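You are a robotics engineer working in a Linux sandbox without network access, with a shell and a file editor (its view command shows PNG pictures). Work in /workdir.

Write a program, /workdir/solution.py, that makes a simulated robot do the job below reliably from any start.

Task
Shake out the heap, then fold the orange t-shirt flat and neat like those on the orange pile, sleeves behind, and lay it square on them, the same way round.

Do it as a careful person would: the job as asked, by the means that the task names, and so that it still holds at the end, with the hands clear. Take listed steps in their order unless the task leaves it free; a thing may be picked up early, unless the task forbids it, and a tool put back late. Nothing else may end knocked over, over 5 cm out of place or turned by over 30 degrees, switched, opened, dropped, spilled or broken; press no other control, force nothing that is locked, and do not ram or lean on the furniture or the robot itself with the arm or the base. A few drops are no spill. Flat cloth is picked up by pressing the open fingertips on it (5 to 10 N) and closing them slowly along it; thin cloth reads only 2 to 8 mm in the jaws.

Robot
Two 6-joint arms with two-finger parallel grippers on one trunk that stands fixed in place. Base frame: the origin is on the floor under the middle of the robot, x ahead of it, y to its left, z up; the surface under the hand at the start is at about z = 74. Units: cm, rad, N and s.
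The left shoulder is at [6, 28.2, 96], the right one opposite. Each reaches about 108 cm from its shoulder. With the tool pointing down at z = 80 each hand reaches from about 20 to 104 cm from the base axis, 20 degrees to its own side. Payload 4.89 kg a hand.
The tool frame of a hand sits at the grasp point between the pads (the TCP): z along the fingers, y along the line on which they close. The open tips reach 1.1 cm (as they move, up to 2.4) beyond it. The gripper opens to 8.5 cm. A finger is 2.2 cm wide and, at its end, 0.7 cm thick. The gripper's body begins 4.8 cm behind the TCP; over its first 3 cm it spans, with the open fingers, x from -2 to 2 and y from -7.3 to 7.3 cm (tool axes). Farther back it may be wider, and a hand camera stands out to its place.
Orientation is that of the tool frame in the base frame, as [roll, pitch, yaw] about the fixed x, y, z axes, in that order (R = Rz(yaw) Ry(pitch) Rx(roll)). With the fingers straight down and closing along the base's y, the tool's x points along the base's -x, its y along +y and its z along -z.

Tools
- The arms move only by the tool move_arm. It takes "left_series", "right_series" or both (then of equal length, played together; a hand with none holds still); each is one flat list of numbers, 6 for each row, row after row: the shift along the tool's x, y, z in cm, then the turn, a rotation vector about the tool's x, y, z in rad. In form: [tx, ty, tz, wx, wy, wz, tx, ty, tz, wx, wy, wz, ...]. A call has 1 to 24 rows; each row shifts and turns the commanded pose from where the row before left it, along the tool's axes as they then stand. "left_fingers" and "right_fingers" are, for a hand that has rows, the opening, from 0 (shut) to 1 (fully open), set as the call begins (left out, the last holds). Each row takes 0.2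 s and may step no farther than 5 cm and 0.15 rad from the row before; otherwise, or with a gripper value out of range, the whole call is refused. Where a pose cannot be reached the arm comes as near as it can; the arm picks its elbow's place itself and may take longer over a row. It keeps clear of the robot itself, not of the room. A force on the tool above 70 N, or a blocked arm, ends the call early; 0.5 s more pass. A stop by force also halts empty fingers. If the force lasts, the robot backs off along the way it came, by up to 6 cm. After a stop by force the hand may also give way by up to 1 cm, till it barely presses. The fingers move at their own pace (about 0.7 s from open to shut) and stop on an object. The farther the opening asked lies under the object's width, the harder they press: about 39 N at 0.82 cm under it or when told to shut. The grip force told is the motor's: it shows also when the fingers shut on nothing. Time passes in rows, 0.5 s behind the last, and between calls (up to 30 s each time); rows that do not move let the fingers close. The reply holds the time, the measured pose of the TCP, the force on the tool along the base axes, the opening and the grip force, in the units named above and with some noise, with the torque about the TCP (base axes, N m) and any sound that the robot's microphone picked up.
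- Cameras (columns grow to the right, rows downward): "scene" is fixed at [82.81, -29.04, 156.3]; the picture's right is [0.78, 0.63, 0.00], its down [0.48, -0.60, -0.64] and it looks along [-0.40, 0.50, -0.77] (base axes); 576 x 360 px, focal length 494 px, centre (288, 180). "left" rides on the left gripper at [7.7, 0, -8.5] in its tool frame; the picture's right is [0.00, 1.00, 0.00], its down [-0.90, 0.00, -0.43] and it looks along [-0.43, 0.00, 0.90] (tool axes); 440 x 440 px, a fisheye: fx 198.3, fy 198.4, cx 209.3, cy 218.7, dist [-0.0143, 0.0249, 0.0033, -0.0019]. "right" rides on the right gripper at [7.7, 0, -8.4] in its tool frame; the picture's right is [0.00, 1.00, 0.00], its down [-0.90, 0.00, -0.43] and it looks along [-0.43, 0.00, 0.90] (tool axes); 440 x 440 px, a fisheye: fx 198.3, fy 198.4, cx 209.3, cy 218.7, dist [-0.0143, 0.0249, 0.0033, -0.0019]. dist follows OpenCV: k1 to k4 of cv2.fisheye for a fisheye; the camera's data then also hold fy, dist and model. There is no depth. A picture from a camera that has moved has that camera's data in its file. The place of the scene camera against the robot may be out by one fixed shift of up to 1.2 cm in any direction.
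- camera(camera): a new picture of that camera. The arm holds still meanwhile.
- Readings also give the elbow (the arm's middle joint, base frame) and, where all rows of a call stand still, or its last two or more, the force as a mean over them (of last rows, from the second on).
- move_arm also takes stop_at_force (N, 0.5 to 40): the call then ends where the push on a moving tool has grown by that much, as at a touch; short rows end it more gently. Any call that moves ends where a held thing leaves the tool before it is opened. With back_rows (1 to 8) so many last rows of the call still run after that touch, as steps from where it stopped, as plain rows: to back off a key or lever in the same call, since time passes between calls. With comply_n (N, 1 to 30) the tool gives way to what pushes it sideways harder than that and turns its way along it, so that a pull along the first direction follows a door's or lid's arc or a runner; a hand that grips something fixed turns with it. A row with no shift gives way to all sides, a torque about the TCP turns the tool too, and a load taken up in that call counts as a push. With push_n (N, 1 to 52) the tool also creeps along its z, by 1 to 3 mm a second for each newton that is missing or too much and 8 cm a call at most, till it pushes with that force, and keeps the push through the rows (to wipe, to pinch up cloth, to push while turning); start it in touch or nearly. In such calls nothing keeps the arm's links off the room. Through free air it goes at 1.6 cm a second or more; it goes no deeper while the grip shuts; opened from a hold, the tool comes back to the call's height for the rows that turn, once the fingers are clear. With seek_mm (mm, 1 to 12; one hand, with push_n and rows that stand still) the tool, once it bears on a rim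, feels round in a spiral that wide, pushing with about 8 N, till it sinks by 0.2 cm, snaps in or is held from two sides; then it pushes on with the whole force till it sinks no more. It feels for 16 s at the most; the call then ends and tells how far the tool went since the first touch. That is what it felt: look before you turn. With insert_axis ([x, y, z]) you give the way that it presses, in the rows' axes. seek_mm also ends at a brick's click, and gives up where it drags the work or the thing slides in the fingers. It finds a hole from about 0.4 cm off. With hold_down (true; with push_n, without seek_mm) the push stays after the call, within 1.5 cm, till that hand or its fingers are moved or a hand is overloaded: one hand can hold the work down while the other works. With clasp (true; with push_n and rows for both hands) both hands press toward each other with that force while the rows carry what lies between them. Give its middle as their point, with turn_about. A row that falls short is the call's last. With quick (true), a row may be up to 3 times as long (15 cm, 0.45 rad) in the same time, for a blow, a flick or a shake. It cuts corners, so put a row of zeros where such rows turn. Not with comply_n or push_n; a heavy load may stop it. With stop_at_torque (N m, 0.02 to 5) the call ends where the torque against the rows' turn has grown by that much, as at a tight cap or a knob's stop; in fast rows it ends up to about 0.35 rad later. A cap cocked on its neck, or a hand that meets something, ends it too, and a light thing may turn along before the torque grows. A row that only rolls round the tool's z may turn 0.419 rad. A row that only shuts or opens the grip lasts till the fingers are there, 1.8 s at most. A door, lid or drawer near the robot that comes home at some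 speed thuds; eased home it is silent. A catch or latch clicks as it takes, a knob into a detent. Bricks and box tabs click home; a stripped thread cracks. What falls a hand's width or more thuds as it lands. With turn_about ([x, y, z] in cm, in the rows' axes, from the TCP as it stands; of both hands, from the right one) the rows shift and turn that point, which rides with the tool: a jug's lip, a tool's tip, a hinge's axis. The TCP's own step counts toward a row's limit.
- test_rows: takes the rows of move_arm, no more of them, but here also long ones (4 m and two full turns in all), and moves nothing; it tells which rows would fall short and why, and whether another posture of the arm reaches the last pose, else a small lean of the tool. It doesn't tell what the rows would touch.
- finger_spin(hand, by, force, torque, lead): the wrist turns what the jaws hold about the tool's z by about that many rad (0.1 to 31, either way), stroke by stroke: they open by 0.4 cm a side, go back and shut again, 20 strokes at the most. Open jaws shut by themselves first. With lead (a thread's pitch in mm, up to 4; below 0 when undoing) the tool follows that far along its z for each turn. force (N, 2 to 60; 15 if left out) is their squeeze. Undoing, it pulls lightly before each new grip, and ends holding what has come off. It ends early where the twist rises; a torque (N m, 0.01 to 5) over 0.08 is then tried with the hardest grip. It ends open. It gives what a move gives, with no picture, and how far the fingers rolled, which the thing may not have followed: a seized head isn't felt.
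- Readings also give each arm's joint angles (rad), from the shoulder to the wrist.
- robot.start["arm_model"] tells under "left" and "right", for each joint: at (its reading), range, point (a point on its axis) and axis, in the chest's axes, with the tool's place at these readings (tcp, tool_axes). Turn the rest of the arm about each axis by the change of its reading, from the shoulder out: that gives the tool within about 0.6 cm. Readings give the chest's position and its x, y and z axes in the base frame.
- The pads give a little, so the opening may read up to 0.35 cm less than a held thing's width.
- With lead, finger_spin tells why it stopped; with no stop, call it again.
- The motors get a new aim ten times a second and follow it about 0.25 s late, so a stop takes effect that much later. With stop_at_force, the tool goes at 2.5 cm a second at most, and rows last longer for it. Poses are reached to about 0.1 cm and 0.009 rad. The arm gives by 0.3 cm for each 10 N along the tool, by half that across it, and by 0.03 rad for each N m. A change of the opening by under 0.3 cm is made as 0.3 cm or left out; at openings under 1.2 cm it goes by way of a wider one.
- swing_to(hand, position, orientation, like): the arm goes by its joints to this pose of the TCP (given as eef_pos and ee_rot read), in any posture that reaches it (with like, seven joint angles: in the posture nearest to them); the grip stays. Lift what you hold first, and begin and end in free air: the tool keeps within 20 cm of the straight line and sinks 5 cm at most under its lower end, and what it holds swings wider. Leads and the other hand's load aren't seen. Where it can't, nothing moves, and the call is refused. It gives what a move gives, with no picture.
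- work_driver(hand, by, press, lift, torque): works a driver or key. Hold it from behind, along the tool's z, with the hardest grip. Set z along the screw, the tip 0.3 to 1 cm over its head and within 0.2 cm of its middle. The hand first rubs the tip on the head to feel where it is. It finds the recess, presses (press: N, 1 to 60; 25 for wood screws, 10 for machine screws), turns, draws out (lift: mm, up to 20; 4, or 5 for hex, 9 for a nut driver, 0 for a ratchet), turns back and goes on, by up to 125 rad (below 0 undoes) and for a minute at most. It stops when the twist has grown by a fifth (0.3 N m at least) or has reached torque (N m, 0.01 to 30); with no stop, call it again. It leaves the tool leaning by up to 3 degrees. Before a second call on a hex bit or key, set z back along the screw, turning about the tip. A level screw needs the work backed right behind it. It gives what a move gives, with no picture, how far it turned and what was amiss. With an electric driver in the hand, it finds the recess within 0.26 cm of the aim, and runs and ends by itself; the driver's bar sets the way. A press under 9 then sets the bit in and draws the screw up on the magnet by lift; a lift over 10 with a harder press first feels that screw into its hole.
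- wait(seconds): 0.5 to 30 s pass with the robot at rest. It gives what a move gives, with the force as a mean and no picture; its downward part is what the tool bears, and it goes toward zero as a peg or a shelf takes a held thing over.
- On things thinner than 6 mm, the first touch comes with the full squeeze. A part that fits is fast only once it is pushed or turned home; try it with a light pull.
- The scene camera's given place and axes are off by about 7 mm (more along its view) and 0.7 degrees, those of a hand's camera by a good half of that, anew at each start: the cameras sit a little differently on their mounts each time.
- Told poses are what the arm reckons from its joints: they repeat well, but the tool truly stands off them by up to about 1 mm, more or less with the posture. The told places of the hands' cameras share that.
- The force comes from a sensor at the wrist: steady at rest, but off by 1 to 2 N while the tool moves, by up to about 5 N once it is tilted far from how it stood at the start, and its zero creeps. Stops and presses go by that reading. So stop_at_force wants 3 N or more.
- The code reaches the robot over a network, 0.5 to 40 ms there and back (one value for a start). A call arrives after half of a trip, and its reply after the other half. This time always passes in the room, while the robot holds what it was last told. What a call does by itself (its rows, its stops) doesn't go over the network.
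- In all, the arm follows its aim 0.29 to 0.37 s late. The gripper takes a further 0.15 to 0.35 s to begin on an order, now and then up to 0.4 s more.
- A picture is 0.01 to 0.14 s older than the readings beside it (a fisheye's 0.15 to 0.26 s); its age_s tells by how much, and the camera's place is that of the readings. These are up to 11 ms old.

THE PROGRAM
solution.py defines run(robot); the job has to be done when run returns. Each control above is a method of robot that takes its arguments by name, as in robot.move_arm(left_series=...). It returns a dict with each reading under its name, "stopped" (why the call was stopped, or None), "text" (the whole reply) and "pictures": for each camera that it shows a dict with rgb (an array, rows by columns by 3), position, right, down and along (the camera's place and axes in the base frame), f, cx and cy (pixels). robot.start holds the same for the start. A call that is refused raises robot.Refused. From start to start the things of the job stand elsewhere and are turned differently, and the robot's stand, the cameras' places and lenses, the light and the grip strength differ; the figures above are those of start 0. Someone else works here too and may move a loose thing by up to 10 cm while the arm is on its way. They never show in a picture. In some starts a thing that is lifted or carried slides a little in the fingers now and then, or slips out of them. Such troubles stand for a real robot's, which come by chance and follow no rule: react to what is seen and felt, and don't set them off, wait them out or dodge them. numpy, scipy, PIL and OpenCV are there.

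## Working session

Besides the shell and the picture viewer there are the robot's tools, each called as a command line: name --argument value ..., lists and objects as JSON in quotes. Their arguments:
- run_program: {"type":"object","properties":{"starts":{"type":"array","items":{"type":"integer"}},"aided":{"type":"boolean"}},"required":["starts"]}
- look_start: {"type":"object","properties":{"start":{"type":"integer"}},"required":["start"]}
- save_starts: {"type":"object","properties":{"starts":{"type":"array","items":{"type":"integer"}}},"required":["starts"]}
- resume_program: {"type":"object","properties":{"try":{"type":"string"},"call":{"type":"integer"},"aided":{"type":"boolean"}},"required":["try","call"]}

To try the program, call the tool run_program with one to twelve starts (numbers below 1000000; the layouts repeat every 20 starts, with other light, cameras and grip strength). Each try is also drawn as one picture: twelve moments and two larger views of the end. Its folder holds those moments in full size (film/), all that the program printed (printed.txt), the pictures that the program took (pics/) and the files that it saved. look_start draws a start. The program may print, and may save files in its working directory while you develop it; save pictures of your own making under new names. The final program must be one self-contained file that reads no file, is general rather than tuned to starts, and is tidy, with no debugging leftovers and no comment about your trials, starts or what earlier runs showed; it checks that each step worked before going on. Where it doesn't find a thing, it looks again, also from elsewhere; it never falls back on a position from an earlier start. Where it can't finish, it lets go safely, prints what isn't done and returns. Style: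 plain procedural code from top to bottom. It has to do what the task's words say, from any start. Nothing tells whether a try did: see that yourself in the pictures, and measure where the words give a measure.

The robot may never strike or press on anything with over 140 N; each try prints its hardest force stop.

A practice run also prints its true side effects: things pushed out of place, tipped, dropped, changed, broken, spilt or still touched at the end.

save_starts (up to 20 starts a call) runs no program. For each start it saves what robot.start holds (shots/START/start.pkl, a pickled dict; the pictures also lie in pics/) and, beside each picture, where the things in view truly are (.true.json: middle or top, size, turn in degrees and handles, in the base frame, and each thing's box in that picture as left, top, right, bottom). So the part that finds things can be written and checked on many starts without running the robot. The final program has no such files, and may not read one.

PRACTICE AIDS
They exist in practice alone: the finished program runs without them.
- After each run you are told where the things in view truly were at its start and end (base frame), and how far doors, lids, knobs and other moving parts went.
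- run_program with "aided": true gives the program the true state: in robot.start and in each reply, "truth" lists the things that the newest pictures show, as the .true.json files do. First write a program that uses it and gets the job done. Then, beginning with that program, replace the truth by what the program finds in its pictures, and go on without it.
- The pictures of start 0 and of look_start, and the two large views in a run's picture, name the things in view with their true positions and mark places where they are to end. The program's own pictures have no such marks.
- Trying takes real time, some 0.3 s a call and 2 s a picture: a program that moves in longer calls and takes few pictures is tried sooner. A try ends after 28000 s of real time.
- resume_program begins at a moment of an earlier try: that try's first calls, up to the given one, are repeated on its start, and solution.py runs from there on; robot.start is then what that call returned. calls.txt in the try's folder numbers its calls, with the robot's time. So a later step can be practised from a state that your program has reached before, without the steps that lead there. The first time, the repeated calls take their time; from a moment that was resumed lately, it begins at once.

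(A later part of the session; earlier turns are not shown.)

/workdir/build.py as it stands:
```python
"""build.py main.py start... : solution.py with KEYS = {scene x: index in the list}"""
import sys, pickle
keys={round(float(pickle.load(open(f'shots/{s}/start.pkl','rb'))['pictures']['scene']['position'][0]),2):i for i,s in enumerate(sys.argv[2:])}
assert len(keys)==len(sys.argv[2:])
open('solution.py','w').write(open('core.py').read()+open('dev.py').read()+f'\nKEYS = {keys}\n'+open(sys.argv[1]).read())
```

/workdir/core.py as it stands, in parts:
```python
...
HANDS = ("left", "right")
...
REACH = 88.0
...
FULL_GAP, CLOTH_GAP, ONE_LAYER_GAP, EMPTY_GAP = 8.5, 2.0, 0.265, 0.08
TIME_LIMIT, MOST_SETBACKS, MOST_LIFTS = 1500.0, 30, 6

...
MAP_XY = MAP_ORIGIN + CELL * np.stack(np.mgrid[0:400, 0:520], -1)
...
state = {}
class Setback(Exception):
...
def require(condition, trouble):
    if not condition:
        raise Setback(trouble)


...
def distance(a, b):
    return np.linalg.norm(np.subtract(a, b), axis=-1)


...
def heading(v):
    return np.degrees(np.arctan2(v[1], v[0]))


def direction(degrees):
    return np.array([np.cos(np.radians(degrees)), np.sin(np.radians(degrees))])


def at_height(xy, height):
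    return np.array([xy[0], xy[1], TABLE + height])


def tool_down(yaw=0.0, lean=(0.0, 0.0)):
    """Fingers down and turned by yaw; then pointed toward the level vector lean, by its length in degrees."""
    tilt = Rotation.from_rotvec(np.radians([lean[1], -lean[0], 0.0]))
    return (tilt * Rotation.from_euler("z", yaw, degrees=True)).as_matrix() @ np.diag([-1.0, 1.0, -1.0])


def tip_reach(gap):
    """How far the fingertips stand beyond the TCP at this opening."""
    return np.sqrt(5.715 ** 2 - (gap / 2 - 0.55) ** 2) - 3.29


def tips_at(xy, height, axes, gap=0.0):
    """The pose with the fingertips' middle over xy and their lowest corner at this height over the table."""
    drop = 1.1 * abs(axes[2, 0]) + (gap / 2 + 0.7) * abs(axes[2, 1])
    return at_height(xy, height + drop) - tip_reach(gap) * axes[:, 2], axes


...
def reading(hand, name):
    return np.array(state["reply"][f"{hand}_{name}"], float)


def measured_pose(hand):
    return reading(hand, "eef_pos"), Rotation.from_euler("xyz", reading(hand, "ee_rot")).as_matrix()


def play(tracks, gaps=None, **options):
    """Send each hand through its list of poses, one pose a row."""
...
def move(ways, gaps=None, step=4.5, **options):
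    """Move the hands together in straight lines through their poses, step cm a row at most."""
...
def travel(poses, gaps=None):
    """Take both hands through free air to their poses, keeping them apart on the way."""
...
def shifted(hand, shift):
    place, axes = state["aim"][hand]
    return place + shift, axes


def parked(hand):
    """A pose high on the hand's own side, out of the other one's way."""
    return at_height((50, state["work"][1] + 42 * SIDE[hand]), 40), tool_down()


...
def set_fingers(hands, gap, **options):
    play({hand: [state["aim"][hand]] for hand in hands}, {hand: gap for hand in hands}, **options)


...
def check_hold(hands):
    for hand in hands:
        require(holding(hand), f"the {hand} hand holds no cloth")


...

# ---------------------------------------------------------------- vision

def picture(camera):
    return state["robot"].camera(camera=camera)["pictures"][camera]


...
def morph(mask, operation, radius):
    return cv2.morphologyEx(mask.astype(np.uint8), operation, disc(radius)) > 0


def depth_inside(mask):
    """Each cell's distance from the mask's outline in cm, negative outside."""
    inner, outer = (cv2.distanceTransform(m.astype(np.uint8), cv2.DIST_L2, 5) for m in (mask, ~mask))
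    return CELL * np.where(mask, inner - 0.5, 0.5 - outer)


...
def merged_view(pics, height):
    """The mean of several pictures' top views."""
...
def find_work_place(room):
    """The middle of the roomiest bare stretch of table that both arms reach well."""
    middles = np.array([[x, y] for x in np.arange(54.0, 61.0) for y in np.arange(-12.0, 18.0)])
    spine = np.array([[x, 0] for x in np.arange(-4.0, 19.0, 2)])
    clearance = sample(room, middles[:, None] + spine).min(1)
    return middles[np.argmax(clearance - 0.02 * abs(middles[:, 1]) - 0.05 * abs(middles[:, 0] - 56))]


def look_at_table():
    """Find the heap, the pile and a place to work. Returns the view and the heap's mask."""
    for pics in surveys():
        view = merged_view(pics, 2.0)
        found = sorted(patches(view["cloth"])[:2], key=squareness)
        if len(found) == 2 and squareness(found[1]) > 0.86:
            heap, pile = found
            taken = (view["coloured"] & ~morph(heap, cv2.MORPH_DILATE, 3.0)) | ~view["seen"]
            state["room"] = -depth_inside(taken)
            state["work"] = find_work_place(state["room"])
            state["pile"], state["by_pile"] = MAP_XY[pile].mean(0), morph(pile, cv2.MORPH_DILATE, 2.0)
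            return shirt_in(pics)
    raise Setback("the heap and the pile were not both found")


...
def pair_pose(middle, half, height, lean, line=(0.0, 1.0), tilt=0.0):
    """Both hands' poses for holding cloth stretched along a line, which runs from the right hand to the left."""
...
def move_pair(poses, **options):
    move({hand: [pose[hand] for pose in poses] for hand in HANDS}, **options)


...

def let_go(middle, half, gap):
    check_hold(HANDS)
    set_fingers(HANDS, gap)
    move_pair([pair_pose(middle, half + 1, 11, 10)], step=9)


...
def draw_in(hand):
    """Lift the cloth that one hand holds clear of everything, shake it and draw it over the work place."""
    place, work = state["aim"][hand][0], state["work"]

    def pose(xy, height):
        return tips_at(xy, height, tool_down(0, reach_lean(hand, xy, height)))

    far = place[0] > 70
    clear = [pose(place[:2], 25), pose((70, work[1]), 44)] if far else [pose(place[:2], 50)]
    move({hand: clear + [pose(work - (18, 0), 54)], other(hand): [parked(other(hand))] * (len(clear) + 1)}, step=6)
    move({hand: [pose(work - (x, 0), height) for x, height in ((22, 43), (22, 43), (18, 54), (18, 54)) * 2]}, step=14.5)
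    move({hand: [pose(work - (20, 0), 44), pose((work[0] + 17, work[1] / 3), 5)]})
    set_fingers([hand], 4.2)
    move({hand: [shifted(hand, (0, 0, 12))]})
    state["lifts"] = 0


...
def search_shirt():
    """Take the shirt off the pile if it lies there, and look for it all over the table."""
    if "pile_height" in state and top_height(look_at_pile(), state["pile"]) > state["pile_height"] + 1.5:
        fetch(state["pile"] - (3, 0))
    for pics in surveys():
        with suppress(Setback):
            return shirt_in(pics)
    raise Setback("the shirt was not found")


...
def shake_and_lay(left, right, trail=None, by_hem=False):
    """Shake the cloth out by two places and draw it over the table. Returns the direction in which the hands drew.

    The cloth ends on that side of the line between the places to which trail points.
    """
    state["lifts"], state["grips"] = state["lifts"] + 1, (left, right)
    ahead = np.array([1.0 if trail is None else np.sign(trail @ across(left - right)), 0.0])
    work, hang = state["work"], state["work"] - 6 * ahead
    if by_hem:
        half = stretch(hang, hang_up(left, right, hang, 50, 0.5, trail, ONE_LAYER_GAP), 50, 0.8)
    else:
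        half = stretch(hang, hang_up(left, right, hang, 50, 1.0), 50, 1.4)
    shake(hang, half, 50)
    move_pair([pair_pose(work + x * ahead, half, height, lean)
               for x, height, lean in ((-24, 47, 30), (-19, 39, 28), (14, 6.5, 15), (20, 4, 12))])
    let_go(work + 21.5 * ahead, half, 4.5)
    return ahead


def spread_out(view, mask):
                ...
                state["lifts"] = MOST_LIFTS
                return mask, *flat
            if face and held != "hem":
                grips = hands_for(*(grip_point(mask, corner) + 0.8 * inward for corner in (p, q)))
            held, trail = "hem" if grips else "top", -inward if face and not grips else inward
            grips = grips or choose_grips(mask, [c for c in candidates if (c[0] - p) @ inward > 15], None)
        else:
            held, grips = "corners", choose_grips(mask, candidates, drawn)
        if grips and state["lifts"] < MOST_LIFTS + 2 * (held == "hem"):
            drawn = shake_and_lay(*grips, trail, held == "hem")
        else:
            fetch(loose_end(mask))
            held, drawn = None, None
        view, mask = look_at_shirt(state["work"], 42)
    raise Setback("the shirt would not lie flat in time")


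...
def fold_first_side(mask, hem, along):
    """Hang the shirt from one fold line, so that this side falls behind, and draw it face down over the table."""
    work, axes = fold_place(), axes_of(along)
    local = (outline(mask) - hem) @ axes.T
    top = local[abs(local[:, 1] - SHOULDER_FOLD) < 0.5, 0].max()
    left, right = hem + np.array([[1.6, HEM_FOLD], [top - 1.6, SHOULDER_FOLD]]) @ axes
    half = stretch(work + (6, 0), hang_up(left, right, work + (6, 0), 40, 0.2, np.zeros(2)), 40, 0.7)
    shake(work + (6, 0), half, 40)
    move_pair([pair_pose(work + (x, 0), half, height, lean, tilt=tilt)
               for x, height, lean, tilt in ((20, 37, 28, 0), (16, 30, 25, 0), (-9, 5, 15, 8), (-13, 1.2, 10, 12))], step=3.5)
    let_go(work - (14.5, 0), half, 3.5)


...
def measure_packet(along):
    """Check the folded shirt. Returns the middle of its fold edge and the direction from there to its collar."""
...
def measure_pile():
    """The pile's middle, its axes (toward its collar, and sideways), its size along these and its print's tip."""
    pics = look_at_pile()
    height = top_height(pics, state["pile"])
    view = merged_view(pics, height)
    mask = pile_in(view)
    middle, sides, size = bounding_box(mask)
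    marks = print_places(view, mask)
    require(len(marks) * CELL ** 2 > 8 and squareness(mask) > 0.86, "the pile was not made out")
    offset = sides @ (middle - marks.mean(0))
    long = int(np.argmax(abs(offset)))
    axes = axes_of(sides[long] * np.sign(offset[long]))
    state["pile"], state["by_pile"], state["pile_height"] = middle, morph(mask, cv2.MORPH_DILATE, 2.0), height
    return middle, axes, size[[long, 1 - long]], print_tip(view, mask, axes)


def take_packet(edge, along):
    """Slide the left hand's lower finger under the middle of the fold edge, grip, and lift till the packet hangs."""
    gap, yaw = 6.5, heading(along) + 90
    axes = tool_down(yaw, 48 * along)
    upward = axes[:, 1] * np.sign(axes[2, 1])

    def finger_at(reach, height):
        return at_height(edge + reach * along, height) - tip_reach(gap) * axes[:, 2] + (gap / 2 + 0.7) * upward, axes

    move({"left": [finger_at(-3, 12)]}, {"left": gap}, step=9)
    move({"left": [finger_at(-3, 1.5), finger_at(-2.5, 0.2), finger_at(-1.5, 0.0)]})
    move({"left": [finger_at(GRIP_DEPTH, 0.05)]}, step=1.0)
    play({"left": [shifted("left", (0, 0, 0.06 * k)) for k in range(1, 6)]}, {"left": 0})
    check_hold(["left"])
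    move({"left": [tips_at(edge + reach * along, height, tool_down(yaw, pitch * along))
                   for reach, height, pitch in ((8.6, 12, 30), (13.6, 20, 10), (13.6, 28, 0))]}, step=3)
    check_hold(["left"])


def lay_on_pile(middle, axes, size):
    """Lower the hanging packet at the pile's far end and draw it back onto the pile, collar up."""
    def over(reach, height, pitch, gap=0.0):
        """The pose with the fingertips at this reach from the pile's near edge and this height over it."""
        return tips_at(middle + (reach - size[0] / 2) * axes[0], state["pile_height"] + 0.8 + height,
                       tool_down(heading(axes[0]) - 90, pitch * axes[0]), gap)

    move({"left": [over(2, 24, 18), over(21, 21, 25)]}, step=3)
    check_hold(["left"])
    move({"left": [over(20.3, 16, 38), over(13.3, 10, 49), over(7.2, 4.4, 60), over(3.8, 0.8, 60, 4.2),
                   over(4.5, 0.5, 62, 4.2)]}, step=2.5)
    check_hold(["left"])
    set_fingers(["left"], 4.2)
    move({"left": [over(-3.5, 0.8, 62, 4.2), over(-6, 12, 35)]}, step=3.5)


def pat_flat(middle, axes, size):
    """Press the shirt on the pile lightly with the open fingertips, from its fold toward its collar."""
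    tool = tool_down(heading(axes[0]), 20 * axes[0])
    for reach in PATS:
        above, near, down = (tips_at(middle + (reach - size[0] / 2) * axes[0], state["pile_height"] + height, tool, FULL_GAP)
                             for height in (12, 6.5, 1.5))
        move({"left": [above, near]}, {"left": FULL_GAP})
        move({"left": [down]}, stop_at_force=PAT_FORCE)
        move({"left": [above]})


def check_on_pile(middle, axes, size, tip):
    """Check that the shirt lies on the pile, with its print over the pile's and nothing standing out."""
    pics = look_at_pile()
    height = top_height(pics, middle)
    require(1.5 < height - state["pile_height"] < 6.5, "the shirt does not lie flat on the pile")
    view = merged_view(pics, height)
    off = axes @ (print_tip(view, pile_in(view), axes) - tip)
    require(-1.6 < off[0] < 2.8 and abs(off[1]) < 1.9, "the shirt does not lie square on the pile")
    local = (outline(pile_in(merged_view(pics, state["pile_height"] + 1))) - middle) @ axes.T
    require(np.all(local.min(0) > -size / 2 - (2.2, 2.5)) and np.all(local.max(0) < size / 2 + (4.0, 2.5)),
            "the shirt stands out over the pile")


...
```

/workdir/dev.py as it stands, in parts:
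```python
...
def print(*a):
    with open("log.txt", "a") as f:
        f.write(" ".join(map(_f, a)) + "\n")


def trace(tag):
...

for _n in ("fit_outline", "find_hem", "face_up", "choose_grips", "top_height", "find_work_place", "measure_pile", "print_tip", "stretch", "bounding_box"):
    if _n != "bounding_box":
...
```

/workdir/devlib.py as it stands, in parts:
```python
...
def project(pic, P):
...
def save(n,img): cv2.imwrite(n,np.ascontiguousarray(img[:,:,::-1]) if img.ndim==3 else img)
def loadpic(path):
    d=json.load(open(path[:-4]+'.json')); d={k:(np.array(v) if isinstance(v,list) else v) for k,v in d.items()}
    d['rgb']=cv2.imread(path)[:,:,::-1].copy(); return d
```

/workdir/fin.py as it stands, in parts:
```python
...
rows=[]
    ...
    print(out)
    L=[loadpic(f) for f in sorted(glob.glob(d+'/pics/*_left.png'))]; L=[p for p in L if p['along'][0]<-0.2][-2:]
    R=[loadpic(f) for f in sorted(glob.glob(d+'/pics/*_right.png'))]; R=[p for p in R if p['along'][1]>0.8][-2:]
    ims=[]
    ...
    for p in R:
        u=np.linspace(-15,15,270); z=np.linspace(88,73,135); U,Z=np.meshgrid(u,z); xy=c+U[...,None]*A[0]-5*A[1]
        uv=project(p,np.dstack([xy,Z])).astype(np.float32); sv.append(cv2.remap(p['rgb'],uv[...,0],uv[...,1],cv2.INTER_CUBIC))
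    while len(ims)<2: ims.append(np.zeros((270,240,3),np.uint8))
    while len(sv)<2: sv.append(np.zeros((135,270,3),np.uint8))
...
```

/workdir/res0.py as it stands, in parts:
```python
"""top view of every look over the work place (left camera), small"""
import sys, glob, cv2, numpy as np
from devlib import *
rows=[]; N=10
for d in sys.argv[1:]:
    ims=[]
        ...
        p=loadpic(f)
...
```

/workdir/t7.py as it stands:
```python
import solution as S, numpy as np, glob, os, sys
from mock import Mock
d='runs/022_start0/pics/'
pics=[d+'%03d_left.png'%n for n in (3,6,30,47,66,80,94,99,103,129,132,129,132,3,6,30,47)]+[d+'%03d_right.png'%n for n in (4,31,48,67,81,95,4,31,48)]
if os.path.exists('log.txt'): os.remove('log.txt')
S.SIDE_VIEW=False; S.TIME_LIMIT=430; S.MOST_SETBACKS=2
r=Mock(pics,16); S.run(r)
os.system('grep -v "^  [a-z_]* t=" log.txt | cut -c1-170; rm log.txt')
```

```bash
cd /workdir && grep -E "measure_packet t|find_work|^measure_pile|take_packet t" -A1 runs/028_start32/log.txt | cut -c1-190; grep -B3 "check measure_packet" runs/028_start32/log.txt | grep fit_outline; cat > m9.py <<'E'
def snap(tag):
    trace(tag); move({"left": [state["aim"]["left"]]}); picture("right")
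def run(robot):
    state.update(robot=robot, reply=robot.start, lifts=0, grips=np.zeros((2, 2)))
    state["aim"] = {hand: measured_pose(hand) for hand in HANDS}
    state["work"], state["pile"] = np.array(WORK), np.array(PILE)
    state["by_pile"] = distance(MAP_XY, state["pile"]) < 16
    try:
        edge, along = measure_packet(np.array([0., -1.]))
        gap, yaw = 6.5, heading(along) + 90
        axes = tool_down(yaw, 48 * along)
        upward = axes[:, 1] * np.sign(axes[2, 1])
        def finger_at(reach, height):
            return at_height(edge + reach * along, height) - tip_reach(gap) * axes[:, 2] + (gap / 2 + 0.7) * upward, axes
        travel({"left": finger_at(-3, 16), "right": (at_height(edge + (14, -24), 30), tool_down())}, {"left": gap})
        move({"right": [(at_height(edge + (20, -14), 10), tool_down(135, 35 * direction(135)))]}, step=9)
        move({"left": [finger_at(-3, 1.5), finger_at(-2.5, 0.2), finger_at(-1.5, 0.0)]}); snap("before")
        move({"left": [finger_at(2.5, 0.05)]}, step=1.0); snap("2.5")
        move({"left": [finger_at(4.4, 0.05)]}, step=1.0); snap("4.4")
        play({"left": [shifted("left", (0, 0, 0.06 * k)) for k in range(1, 6)]}, {"left": 0}); snap("shut")
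        move({"left": [finger_at(4.0, 0.1)]}, {"left": gap}); set_fingers(["left"], gap); snap("open")
        move({"left": [finger_at(5.4, 0.05)]}, step=1.0); snap("5.4")
        play({"left": [shifted("left", (0, 0, 0.06 * k)) for k in range(1, 6)]}, {"left": 0}); snap("shut")
    except Exception:
        print("CRASH", _tb.format_exc()[-900:])
WORK, PILE = (58., 13.), (88, 48.3)
E
python3 build.py m9.py 32; sed -n 64,76p runs/028_start32/calls.txt | tr '\n' ';'
```

```text
find_work_place -> [58.00 13.00]
shirt_in -> ({}, mask290)
--
  measure_packet t=124.6 call 74 l [57.46, 15.98, 105.74] F[-0.2, -0.4, -0.2] gap 8.48 r [57.42, -9.98, 105.79] F[0.1, -0.3, 0.3] gap 8.53
       [[46.5, -5.5, 75.9], [53.1, -4.8, 76.8], [48.8, 6.0, 75.5], [53.0, 0.9, 74.8]] neck [49.2, -6.5, 74.2] open 0.29 top 79.10
--
measure_pile -> ([87.81 48.28], [1.00 0.06 -0.06 1.00], [21.61 18.36], [86.24 48.41])
  take_packet t=142.6 call 85 l [49.23, 0.95, 104.05] F[-0.3, 0.3, -1.0] gap 0.39 r [49.89, -29.03, 113.8] F[-0.6, -0.1, -0.5] gap 8.53
       [[47.9, -2.7, 84.5], [51.6, -0.9, 85.5], [48.5, 0.1, 97.7], [52.3, 1.7, 91.5]] neck [50.0, 3.6, 83.2] open 0.10 top 104.80
fit_outline -> ([49.51 14.59 -1.59 9.76], 0.15)
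64 106.7 s move_arm;65 108.1 s move_arm;66 113.7 s move_arm;67 118.2 s move_arm;68 119.4 s move_arm;69 121.0 s move_arm;70 122.2 s move_arm;71 123.8 s move_arm;72 124.6 s move_arm;73 124.6 s camera;74 124.6 s camera;75 127.1 s move_arm;76 127.9 s move_arm;
```

resume_program --try "028_start32" --call 70 --aided true

```text
start 32: the program ran to its end; ended at 147 s after 28 calls; force stops 0; side effects: te shirt is still touched; picture: runs/030_start32/film.png
truly, at the start (base frame, cm): orange t-shirt middle [59.8, 6.5, 77.6], its own corners (two of the hem, then the upper outer ends) [[53.8, 6.3, 74.4], [59.5, 6.9, 74.3], [63.2, -2.8, 74.3], [55.5, 13.6, 74.3]], the middle of its top edge [68.2, 5.1, 74.4], 19% lying open; yellow napkin middle [62.4, 50.8, 76.1], its own corners [[58.3, 56.2, 74.0], [54.5, 44.9, 75.0], [60.0, 43.0, 74.1], [74.3, 61.1, 74.1]], 26% lying open; clamp board middle [63.5, -28.5, 76.9], turned -90.0 degrees; folded orange t-shirt middle [87.9, 48.3, 77.1], turned -86.0 degrees
truly, at the end (base frame, cm): orange t-shirt middle [49.1, 1.9, 75.7], its own corners (two of the hem, then the upper outer ends) [[45.9, -7.7, 75.8], [52.7, -7.7, 76.5], [48.7, 3.1, 75.4], [52.7, -1.7, 74.8]], the middle of its top edge [48.5, -8.7, 74.3], 26% lying open; clamp board middle [63.5, -28.5, 76.9], turned -90.0 degrees; blue clamp bar middle [79.7, -28.5, 74.7], turned -90.0 degrees; shallow wooden tray middle [97.0, -32.0, 76.2], turned -92.0 degrees; yellow napkin middle [62.4, 50.8, 76.1], its own corners [[58.3, 56.2, 74.0], [54.5, 44.9, 75.0], [60.0, 43.0, 74.1], [74.3, 61.1, 74.1]], 26% lying open
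```

```bash
cd /workdir && tail -15 runs/030_start32/log.txt | sed 's/ r \[.*//' | cut -c1-200; python3 - <<'E'
import glob,cv2,numpy as np
from devlib import *
R=[loadpic(f) for f in sorted(glob.glob('runs/030_start32/pics/*_right.png'))][-7:]
ims=[]
for p in R:
    y=np.linspace(-2,24,390); z=np.linspace(86,71,225); Y,Z=np.meshgrid(y,z)
    uv=project(p,np.dstack([np.full(Y.shape,51.),Y,Z])).astype(np.float32); ims.append((255*(cv2.remap(p['rgb'],uv[...,0],uv[...,1],cv2.INTER_CUBIC)/255.)**0.6).astype(np.uint8))
ims.append(ims[0]*0)
save('viz/q.png',np.vstack([np.hstack(ims[:4]),np.hstack(ims[4:8])]))
E
```

```text
       [[46.5, -5.5, 75.9], [53.1, -4.8, 76.8], [48.8, 6.0, 75.5], [53.0, 0.9, 74.8]] neck [49.2, -6.5, 74.2] open 0.29 top 79.10
  before t=130.5 call 7 l [49.49, 14.7, 78.13] F[-1.1, -1.3, 0.9] gap 6.47
       [[46.5, -5.5, 75.9], [53.1, -4.8, 76.8], [48.8, 6.0, 75.5], [53.0, 0.9, 74.8]] neck [49.2, -6.5, 74.2] open 0.29 top 79.10
  2.5 t=133.0 call 10 l [49.44, 10.68, 78.2] F[-0.6, -0.6, 0.8] gap 6.53
       [[46.5, -5.6, 75.9], [53.1, -4.8, 76.8], [48.8, 5.9, 75.5], [53.0, 0.9, 74.8]] neck [49.2, -6.5, 74.2] open 0.28 top 79.10
  4.4 t=134.8 call 13 l [49.38, 8.78, 78.17] F[-1.0, -0.6, 0.4] gap 6.53
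       [[46.3, -6.6, 75.8], [53.0, -6.1, 76.6], [48.7, 4.6, 75.5], [52.9, -0.2, 74.8]] neck [48.9, -7.5, 74.2] open 0.27 top 79.20
  shut t=138.3 call 16 l [49.41, 8.82, 78.46] F[-1.0, -1.2, 0.7] gap 0.39
       [[46.0, -7.3, 75.8], [52.8, -7.2, 76.6], [48.7, 3.7, 75.5], [52.8, -1.2, 74.8]] neck [48.6, -8.4, 74.2] open 0.26 top 79.20
  open t=141.4 call 20 l [49.45, 9.2, 78.25] F[-1.1, -1.7, 1.0] gap 6.53
       [[46.0, -7.4, 75.8], [52.8, -7.2, 76.6], [48.7, 3.9, 75.5], [52.7, -1.2, 74.8]] neck [48.6, -8.4, 74.2] open 0.27 top 79.20
  5.4 t=143.2 call 23 l [49.42, 7.8, 78.18] F[-1.2, -0.5, 1.8] gap 6.53
       [[46.0, -7.4, 75.8], [52.8, -7.2, 76.6], [48.7, 3.9, 75.5], [52.7, -1.2, 74.8]] neck [48.6, -8.4, 74.2] open 0.27 top 79.20
  shut t=146.4 call 26 l [49.44, 7.82, 78.45] F[-0.9, -1.2, 0.5] gap 0.52
       [[45.9, -7.7, 75.8], [52.7, -7.7, 76.5], [48.7, 3.1, 75.4], [52.7, -1.7, 74.8]] neck [48.5, -8.7, 74.3] open 0.26 top 79.60
```

View /workdir/viz/q.png

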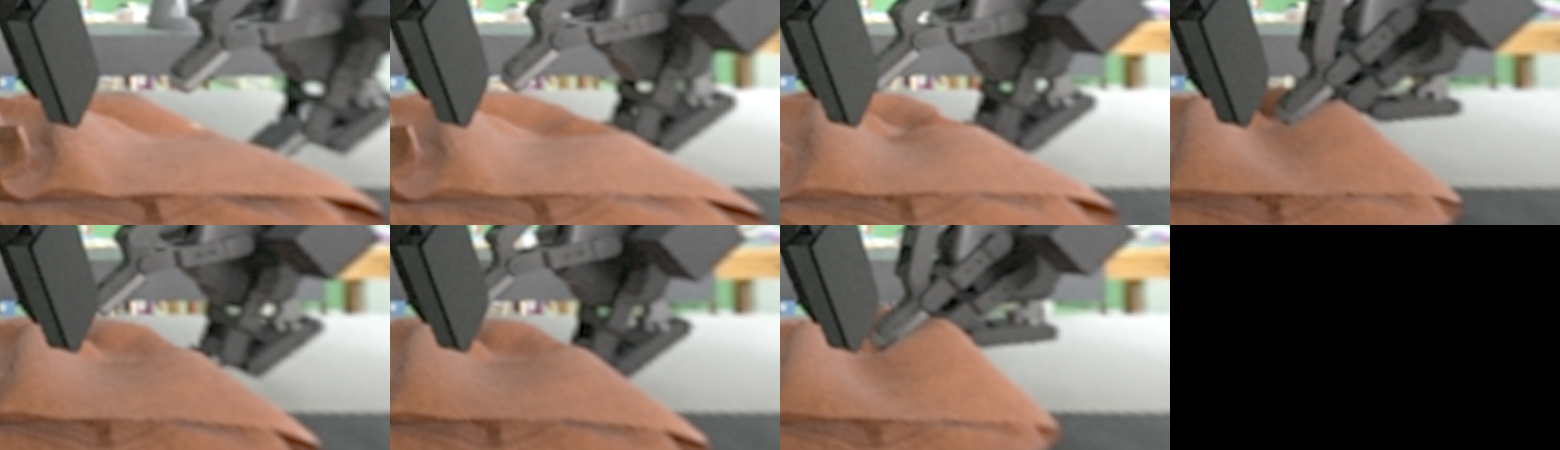

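```bash
cd /workdir && cat > m9.py <<'E'
PATS, PAT_FORCE = (2.5, 9, 15.5), 8
def run(robot):
    state.update(robot=robot, reply=robot.start, lifts=0, grips=np.zeros((2, 2)))
    state["aim"] = {hand: measured_pose(hand) for hand in HANDS}
    state["work"], state["pile"] = np.array(WORK), np.array(PILE)
    state["by_pile"] = distance(MAP_XY, state["pile"]) < 16
    try:
        edge, along = measure_packet(np.array([0., -1.]))
        middle, paxes, size, tip = measure_pile()
        gap, yaw = 6.5, heading(along) + 90
        axes = tool_down(yaw, 48 * along)
        upward = axes[:, 1] * np.sign(axes[2, 1])
        def finger_at(reach, height):
            return at_height(edge + reach * along, height) - tip_reach(gap) * axes[:, 2] + (gap / 2 + 0.7) * upward, axes
        hold = lambda h: tips_at(edge + 14 * along, h, tool_down(yaw + 90, -25 * along), FULL_GAP)
        travel({"left": finger_at(-3, 12), "right": hold(12)}, {"left": gap, "right": FULL_GAP})
        move({"right": [hold(6)]})
        move({"right": [hold(0.8)]}, stop_at_force=4); trace("held")
        move({"left": [finger_at(-3, 1.5), finger_at(-2.5, 0.2), finger_at(-1.5, 0.0)]})
        move({"left": [finger_at(4.0, 0.05)]}, step=1.0); trace("4.0")
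        play({"left": [shifted("left", (0, 0, 0.06 * k)) for k in range(1, 6)]}, {"left": 0}); trace("shut")
        move({"right": [hold(14), parked("right")]}, step=9)
        move({"left": [tips_at(edge + reach * along, height, tool_down(yaw, pitch * along))
                   for reach, height, pitch in ((8.6, 12, 30), (13.6, 20, 10), (13.6, 28, 0))]}, step=3); trace("hang")
        state["pile_height"] = 3.9
        lay_on_pile(middle, paxes, size)
        pat_flat(middle, paxes, size)
        check_on_pile(middle, paxes, size, tip)
    except Exception:
        print("CRASH", _tb.format_exc()[-900:])
WORK, PILE = (58., 13.), (88, 48.3)
E
python3 build.py m9.py 32; python3 - <<'E'
s=open('fin.py').read()
s=s.replace("L=[p for p in L if p['along'][0]<-0.2][-2:]","L=[p for p in L if p['along'][0]<-0.2][-1:]").replace("R=[p for p in R if p['along'][1]>0.8][-2:]","R=[p for p in R if p['along'][1]>0.8 and p['position'][2]<88][-1:]")
s=s.replace("S[-2:]","S[-1:]")
s=s.replace("np.linspace(-15,15,270); z=np.linspace(88,73,135)","np.linspace(-15,15,240); z=np.linspace(85,73,96)")
a=s.index("    while len(ims)<2"); 
s=s[:a]+'''    im=np.vstack([(ims or [np.zeros((270,240,3),np.uint8)])[0],(sv or [np.zeros((96,240,3),np.uint8)])[0]]); im=(255*(im/255.)**0.75).astype(np.uint8); cv2.putText(im,d.split('_')[-1],(4,14),0,0.5,(0,255,255),1); rows.append(im)
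n=min(6,len(rows))
while len(rows)%n: rows.append(rows[0]*0)
save('viz/z.png',np.vstack([np.hstack(rows[i:i+n]) for i in range(0,len(rows),n)]))
'''
open('fin.py','w').write(s)
E
```

```text
(no output)
```

resume_program --try "028_start32" --call 70 --aided true

```text
start 32: the program ran to its end; ended at 197 s after 47 calls; force stops 0; side effects: none; picture: runs/031_start32/film.png
truly, at the start (base frame, cm): orange t-shirt middle [59.8, 6.5, 77.6], its own corners (two of the hem, then the upper outer ends) [[53.8, 6.3, 74.4], [59.5, 6.9, 74.3], [63.2, -2.8, 74.3], [55.5, 13.6, 74.3]], the middle of its top edge [68.2, 5.1, 74.4], 19% lying open; yellow napkin middle [62.4, 50.8, 76.1], its own corners [[58.3, 56.2, 74.0], [54.5, 44.9, 75.0], [60.0, 43.0, 74.1], [74.3, 61.1, 74.1]], 26% lying open; clamp board middle [63.5, -28.5, 76.9], turned -90.0 degrees; folded orange t-shirt middle [87.9, 48.3, 77.1], turned -86.0 degrees
truly, at the end (base frame, cm): orange t-shirt middle [86.0, 48.3, 79.7], its own corners (two of the hem, then the upper outer ends) [[96.1, 49.2, 79.1], [94.9, 46.2, 79.3], [84.1, 48.6, 80.7], [89.8, 45.2, 79.8]], the middle of its top edge [97.8, 47.7, 80.1], 27% lying open; yellow napkin middle [62.4, 50.8, 76.1], its own corners [[58.3, 56.2, 74.0], [54.5, 44.9, 75.0], [60.0, 43.0, 74.1], [74.3, 61.1, 74.1]], 26% lying open; folded orange t-shirt middle [87.9, 48.3, 77.1], turned -86.0 degrees; folded orange t-shirt middle [89.1, 48.9, 75.0], turned -89.0 degrees
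```

```bash
cd /workdir && grep -A1 -E "^  (held|4.0|shut|hang) |CRASH|Setback" runs/031_start32/log.txt | cut -c1-170; python3 fin.py runs/028_start32 runs/031_start32
```

```text
  held t=138.9 call 13 l [49.56, 16.25, 90.21] F[-0.6, -1.5, 0.7] gap 6.47 r [49.23, 0.12, 76.39] F[-0.6, 1.8, 2.6] gap 8.53
       [[46.5, -5.6, 75.9], [53.1, -4.6, 76.8], [48.8, 6.0, 75.4], [53.0, 0.9, 74.5]] neck [49.2, -6.6, 74.2] open 0.29 top 78.10
  4.0 t=142.3 call 15 l [49.31, 9.33, 78.24] F[-0.8, -0.7, 1.0] gap 6.53 r [49.22, 0.1, 76.39] F[0.0, 1.5, 2.0] gap 8.53
       [[46.5, -5.6, 75.9], [53.1, -4.6, 76.8], [48.7, 5.7, 75.3], [53.0, 0.9, 74.5]] neck [49.2, -6.6, 74.2] open 0.27 top 78.30
  shut t=144.9 call 16 l [49.38, 9.39, 78.47] F[-0.8, -1.5, 0.8] gap 0.73 r [49.21, 0.11, 76.39] F[0.6, 1.6, 2.2] gap 8.53
       [[46.5, -5.6, 75.9], [53.1, -4.6, 76.8], [48.8, 5.0, 75.3], [53.0, 0.9, 74.5]] neck [49.2, -6.6, 74.2] open 0.25 top 79.50
  hang t=149.9 call 18 l [49.25, 0.85, 104.37] F[-0.3, -0.1, -1.1] gap 0.68 r [50.05, -29.04, 113.92] F[-0.1, 0.4, 0.2] gap 8.53
       [[48.8, 0.6, 86.1], [52.9, -2.0, 87.7], [48.9, 0.5, 98.8], [52.9, -0.4, 93.2]] neck [50.5, 3.8, 85.4] open 0.11 top 105.70
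start32  strip 3.7 pk 5.1 meas [-0.1 -0. ] | top 4.8 u 3.1 -0.1 v 0.5 -0.0 neck 11.7 -1.0
start32  strip 0.0 pk 5.1 meas [-0.  0.] | top 4.3 u 0.0 -1.1 v 0.6 0.6 neck 9.8 -1.3
```

View /workdir/viz/z.png

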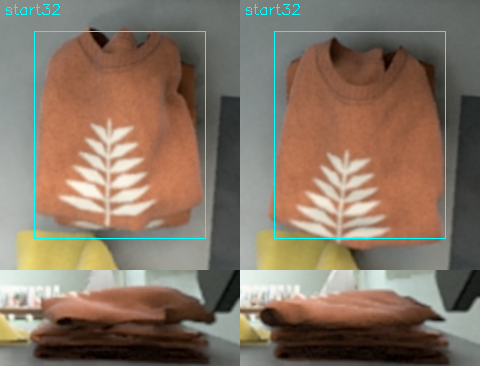

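```bash
cd /workdir && python3 - <<'E'
s=open('core.py').read()
def rep(a,b):
    global s
    assert s.count(a)==1,(a,s.count(a))
    s=s.replace(a,b)
rep('''# ---------------------------------------------------------------- vision
''','''def press_on(hand, xy, axes, top, bottom, force):
    """Lower the open fingertips between two heights till they press. Returns the height at which they end."""
    move({hand: [tips_at(xy, height, axes, FULL_GAP) for height in (top + 5, top)]}, {hand: FULL_GAP})
    move({hand: [tips_at(xy, bottom, axes, FULL_GAP)]}, stop_at_force=force)
    return reading(hand, "eef_pos")[2] - tips_at(xy, 0, axes, FULL_GAP)[0][2]


def lift(hand, rise):
    move({hand: [shifted(hand, (0, 0, rise))]})


# ---------------------------------------------------------------- vision
''')
rep('    move({hand: [shifted(hand, (0, 0, 12))]})\n','    lift(hand, 12)\n')
rep('for y in np.arange(-12.0, 18.0)]','for y in np.arange(-12.0, 15.0)]')
rep('''            state["room"] = -depth_inside(taken)''','''            state["room"] = -depth_inside(taken & (MAP_XY[..., 0] < REACH))''')
rep('''def let_go(middle, half, gap):
    check_hold(HANDS)
    set_fingers(HANDS, gap)
    move_pair([pair_pose(middle, half + 1, 11, 10)], step=9)''','''def let_go(middle, half, height, gap):
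    check_hold(HANDS)
    set_fingers(HANDS, gap)
    move_pair([pair_pose(middle, half + 1, height, 10)], step=9)''')
rep('''    move_pair([pair_pose(work + x * ahead, half, height, lean)
               for x, height, lean in ((-24, 47, 30), (-19, 39, 28), (14, 6.5, 15), (20, 4, 12))])
    let_go(work + 21.5 * ahead, half, 4.5)''','''    low = np.clip(half - 14, 4, 8)
    move_pair([pair_pose(work + x * ahead, half, height, lean)
               for x, height, lean in ((-24, 47, 30), (-19, 39, 28), (14, low + 2.5, 15), (20, low, 12))])
    let_go(work + 21.5 * ahead, half, low + 7, 4.5)''')
rep('''    The cloth ends on that side of the line between the places to which trail points.
''','''    The cloth ends on that side of the line between the places to which trail points. Hands that are
    far apart end higher, over what stands beside the work place.
''')
rep('let_go(work - (14.5, 0), half, 3.5)','let_go(work - (14.5, 0), half, 11, 3.5)')
rep('''    state["pile"], state["by_pile"], state["pile_height"] = middle, morph(mask, cv2.MORPH_DILATE, 2.0), height
''','''    felt = press_on("left", middle, tool_down(heading(axes[0]), 20 * axes[0]), height + 3, max(height - 2, 0.5), 4)
    require(state["reply"]["stopped"], "the pile's top was not felt")
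    lift("left", 15)
    state["pile"], state["by_pile"], state["pile_height"] = middle, morph(mask, cv2.MORPH_DILATE, 2.0), felt
''')
rep('''    """The pile's middle, its axes (toward its collar, and sideways), its size along these and its print's tip."""''',
'''    """Look at the pile and feel its height.

    Returns its middle, its axes (toward its collar, and sideways), its size along these and its print's tip.
    """''')
rep('''    """Slide the left hand's lower finger under the middle of the fold edge, grip, and lift till the packet hangs."""''',
'''    """Grip the middle of the fold edge with the left hand, one finger under it, and lift till the packet hangs.

    The right hand holds the packet meanwhile, so that the jaws get deep enough to take the sleeves too.
    """''')
rep('''    move({"left": [finger_at(-3, 12)]}, {"left": gap}, step=9)
''','''    move({"left": [finger_at(-3, 12)]}, {"left": gap}, step=9)
    press_on("right", edge + 14 * along, tool_down(yaw + 90, -25 * along), 6, 0.8, 4)
''')
rep('''{"left": 0})
    check_hold(["left"])
    move({"left": [tips_at(edge + reach''','''{"left": 0})
    check_hold(["left"])
    move({"right": [shifted("right", (0, 0, 13)), parked("right")]}, step=9)
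    move({"left": [tips_at(edge + reach''')
rep('state["pile_height"] + 0.8 + height,','state["pile_height"] + height,')
rep('''[over(2, 24, 18), over(21, 21, 25)]''','''[over(2, 24.3, 18), over(21, 21, 25)]''')
rep('''    move({"left": [over(20.3, 16, 38), over(13.3, 10, 49), over(7.2, 4.4, 60), over(3.8, 0.8, 60, 4.2),
                   over(4.5, 0.5, 62, 4.2)]}, step=2.5)''','''    move({"left": [over(20.3, 16, 38), over(13.8, 10, 49), over(8.2, 4.6, 60), over(4.8, 1.1, 60, 4.2),
                   over(5.5, 0.8, 62, 4.2)]}, step=2.5)''')
rep('over(-3.5, 0.8, 62, 4.2)','over(-3, 1.1, 62, 4.2)')
a=s.index("    tool = tool_down(heading(axes[0]), 20 * axes[0])\n    for reach in PATS"); b=s.index("def check_on_pile")
s=s[:a]+'''    for reach in (3, 9, 15.5):
        press_on("left", middle + (reach - size[0] / 2) * axes[0], tool_down(heading(axes[0]), 20 * axes[0]),
                 state["pile_height"] + 6, state["pile_height"] + 0.6, 8)
        lift("left", 10)


'''+s[b:]
rep('> state["pile_height"] + 1.5:','> state["pile_height"] + 1.2:')
rep('require(1.5 < height - state["pile_height"] < 6.5,','require(1.2 < height - state["pile_height"] < 5.0,')
rep('-1.6 < off[0] < 2.8 and abs(off[1]) < 1.9','-0.8 < off[0] < 2.4 and abs(off[1]) < 1.9')
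rep('merged_view(pics, state["pile_height"] + 1)','merged_view(pics, state["pile_height"])')
open('core.py','w').write(s)
d=open('dev.py').read()
d=d.replace('"stretch", "bounding_box"','"stretch", "press_on", "bounding_box"')
open('dev.py','w').write(d)
E
python3 res0.py runs/028_start24 runs/028_start25 runs/028_start27; python3 -c "
from PIL import Image; print(Image.open('viz/q.png').size)"
```

```text
(1900, 1140)
```

View /workdir/viz/q.png

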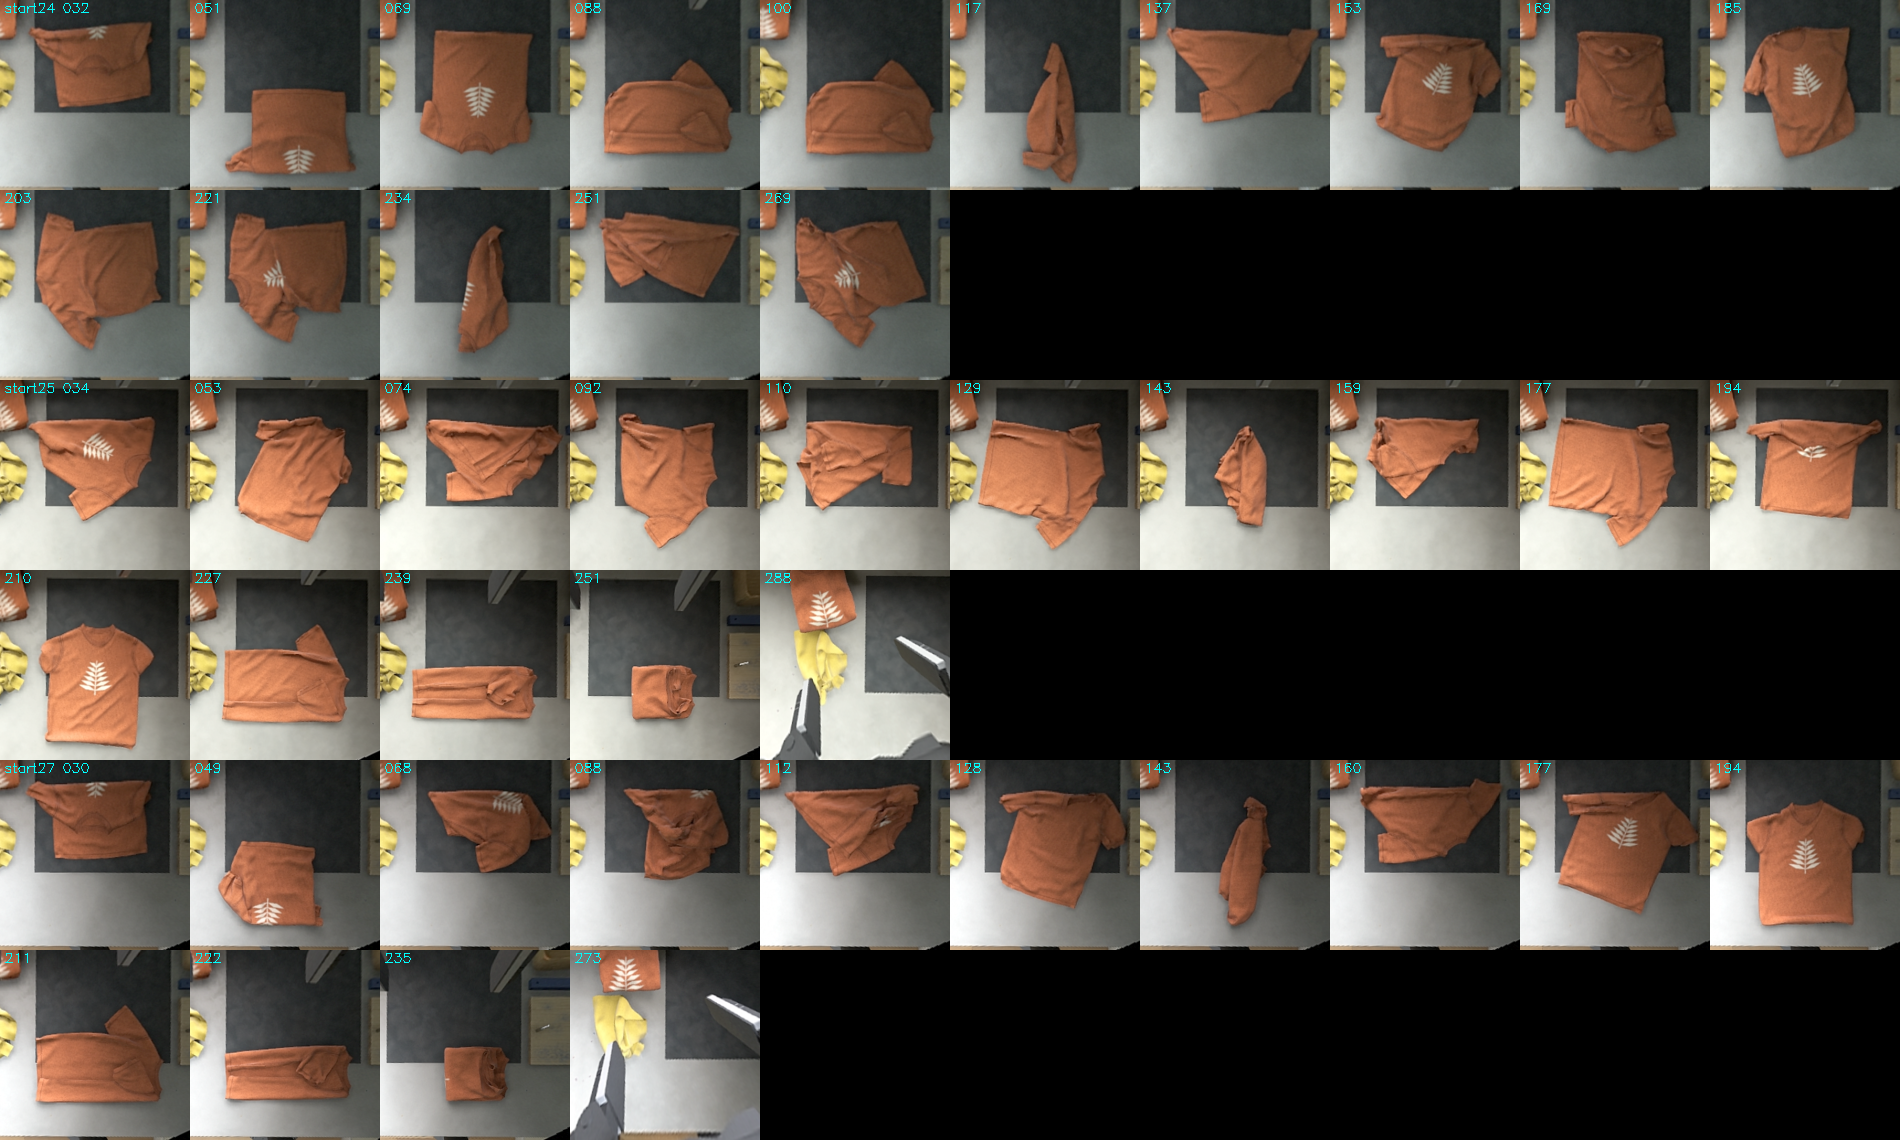

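```bash
cd /workdir && sed -i 's/if grips and state\["lifts"\] < MOST_LIFTS + 2 \* (held == "hem"):/if grips and state["lifts"] < MOST_LIFTS + {"corners": 0, "top": 2, "hem": 4}[held]:/; s/TIME_LIMIT, MOST_SETBACKS, MOST_LIFTS = 1500.0, 30, 6/TIME_LIMIT, MOST_SETBACKS, MOST_LIFTS = 2000.0, 30, 5/' core.py && grep -n "MOST_LIFTS" core.py; cat > m8.py <<'E'
VARIANTS = [[dict(GRIP_DEPTH=3.5), dict(GRIP_DEPTH=4.0)]]
TIME_LIMIT = 330.0
E
python3 build.py m8.py 44 45 47 49 50 52 53 55 57 54 41 43 && python3 t7.py 0 2>&1 | tail -5
```

```text
24:TIME_LIMIT, MOST_SETBACKS, MOST_LIFTS = 2000.0, 30, 5
700:                state["lifts"] = MOST_LIFTS
708:        if grips and state["lifts"] < MOST_LIFTS + {"corners": 0, "top": 2, "hem": 4}[held]:
fit_outline -> ([32.61 24.53 -0.03], 0.38)
fit_outline -> ([-9.35 7.30], 0.38)
  check measure_folded_side False
Setback: the first side is not folded straight.
Not done: the shirt is not folded or laid on the pile.
```

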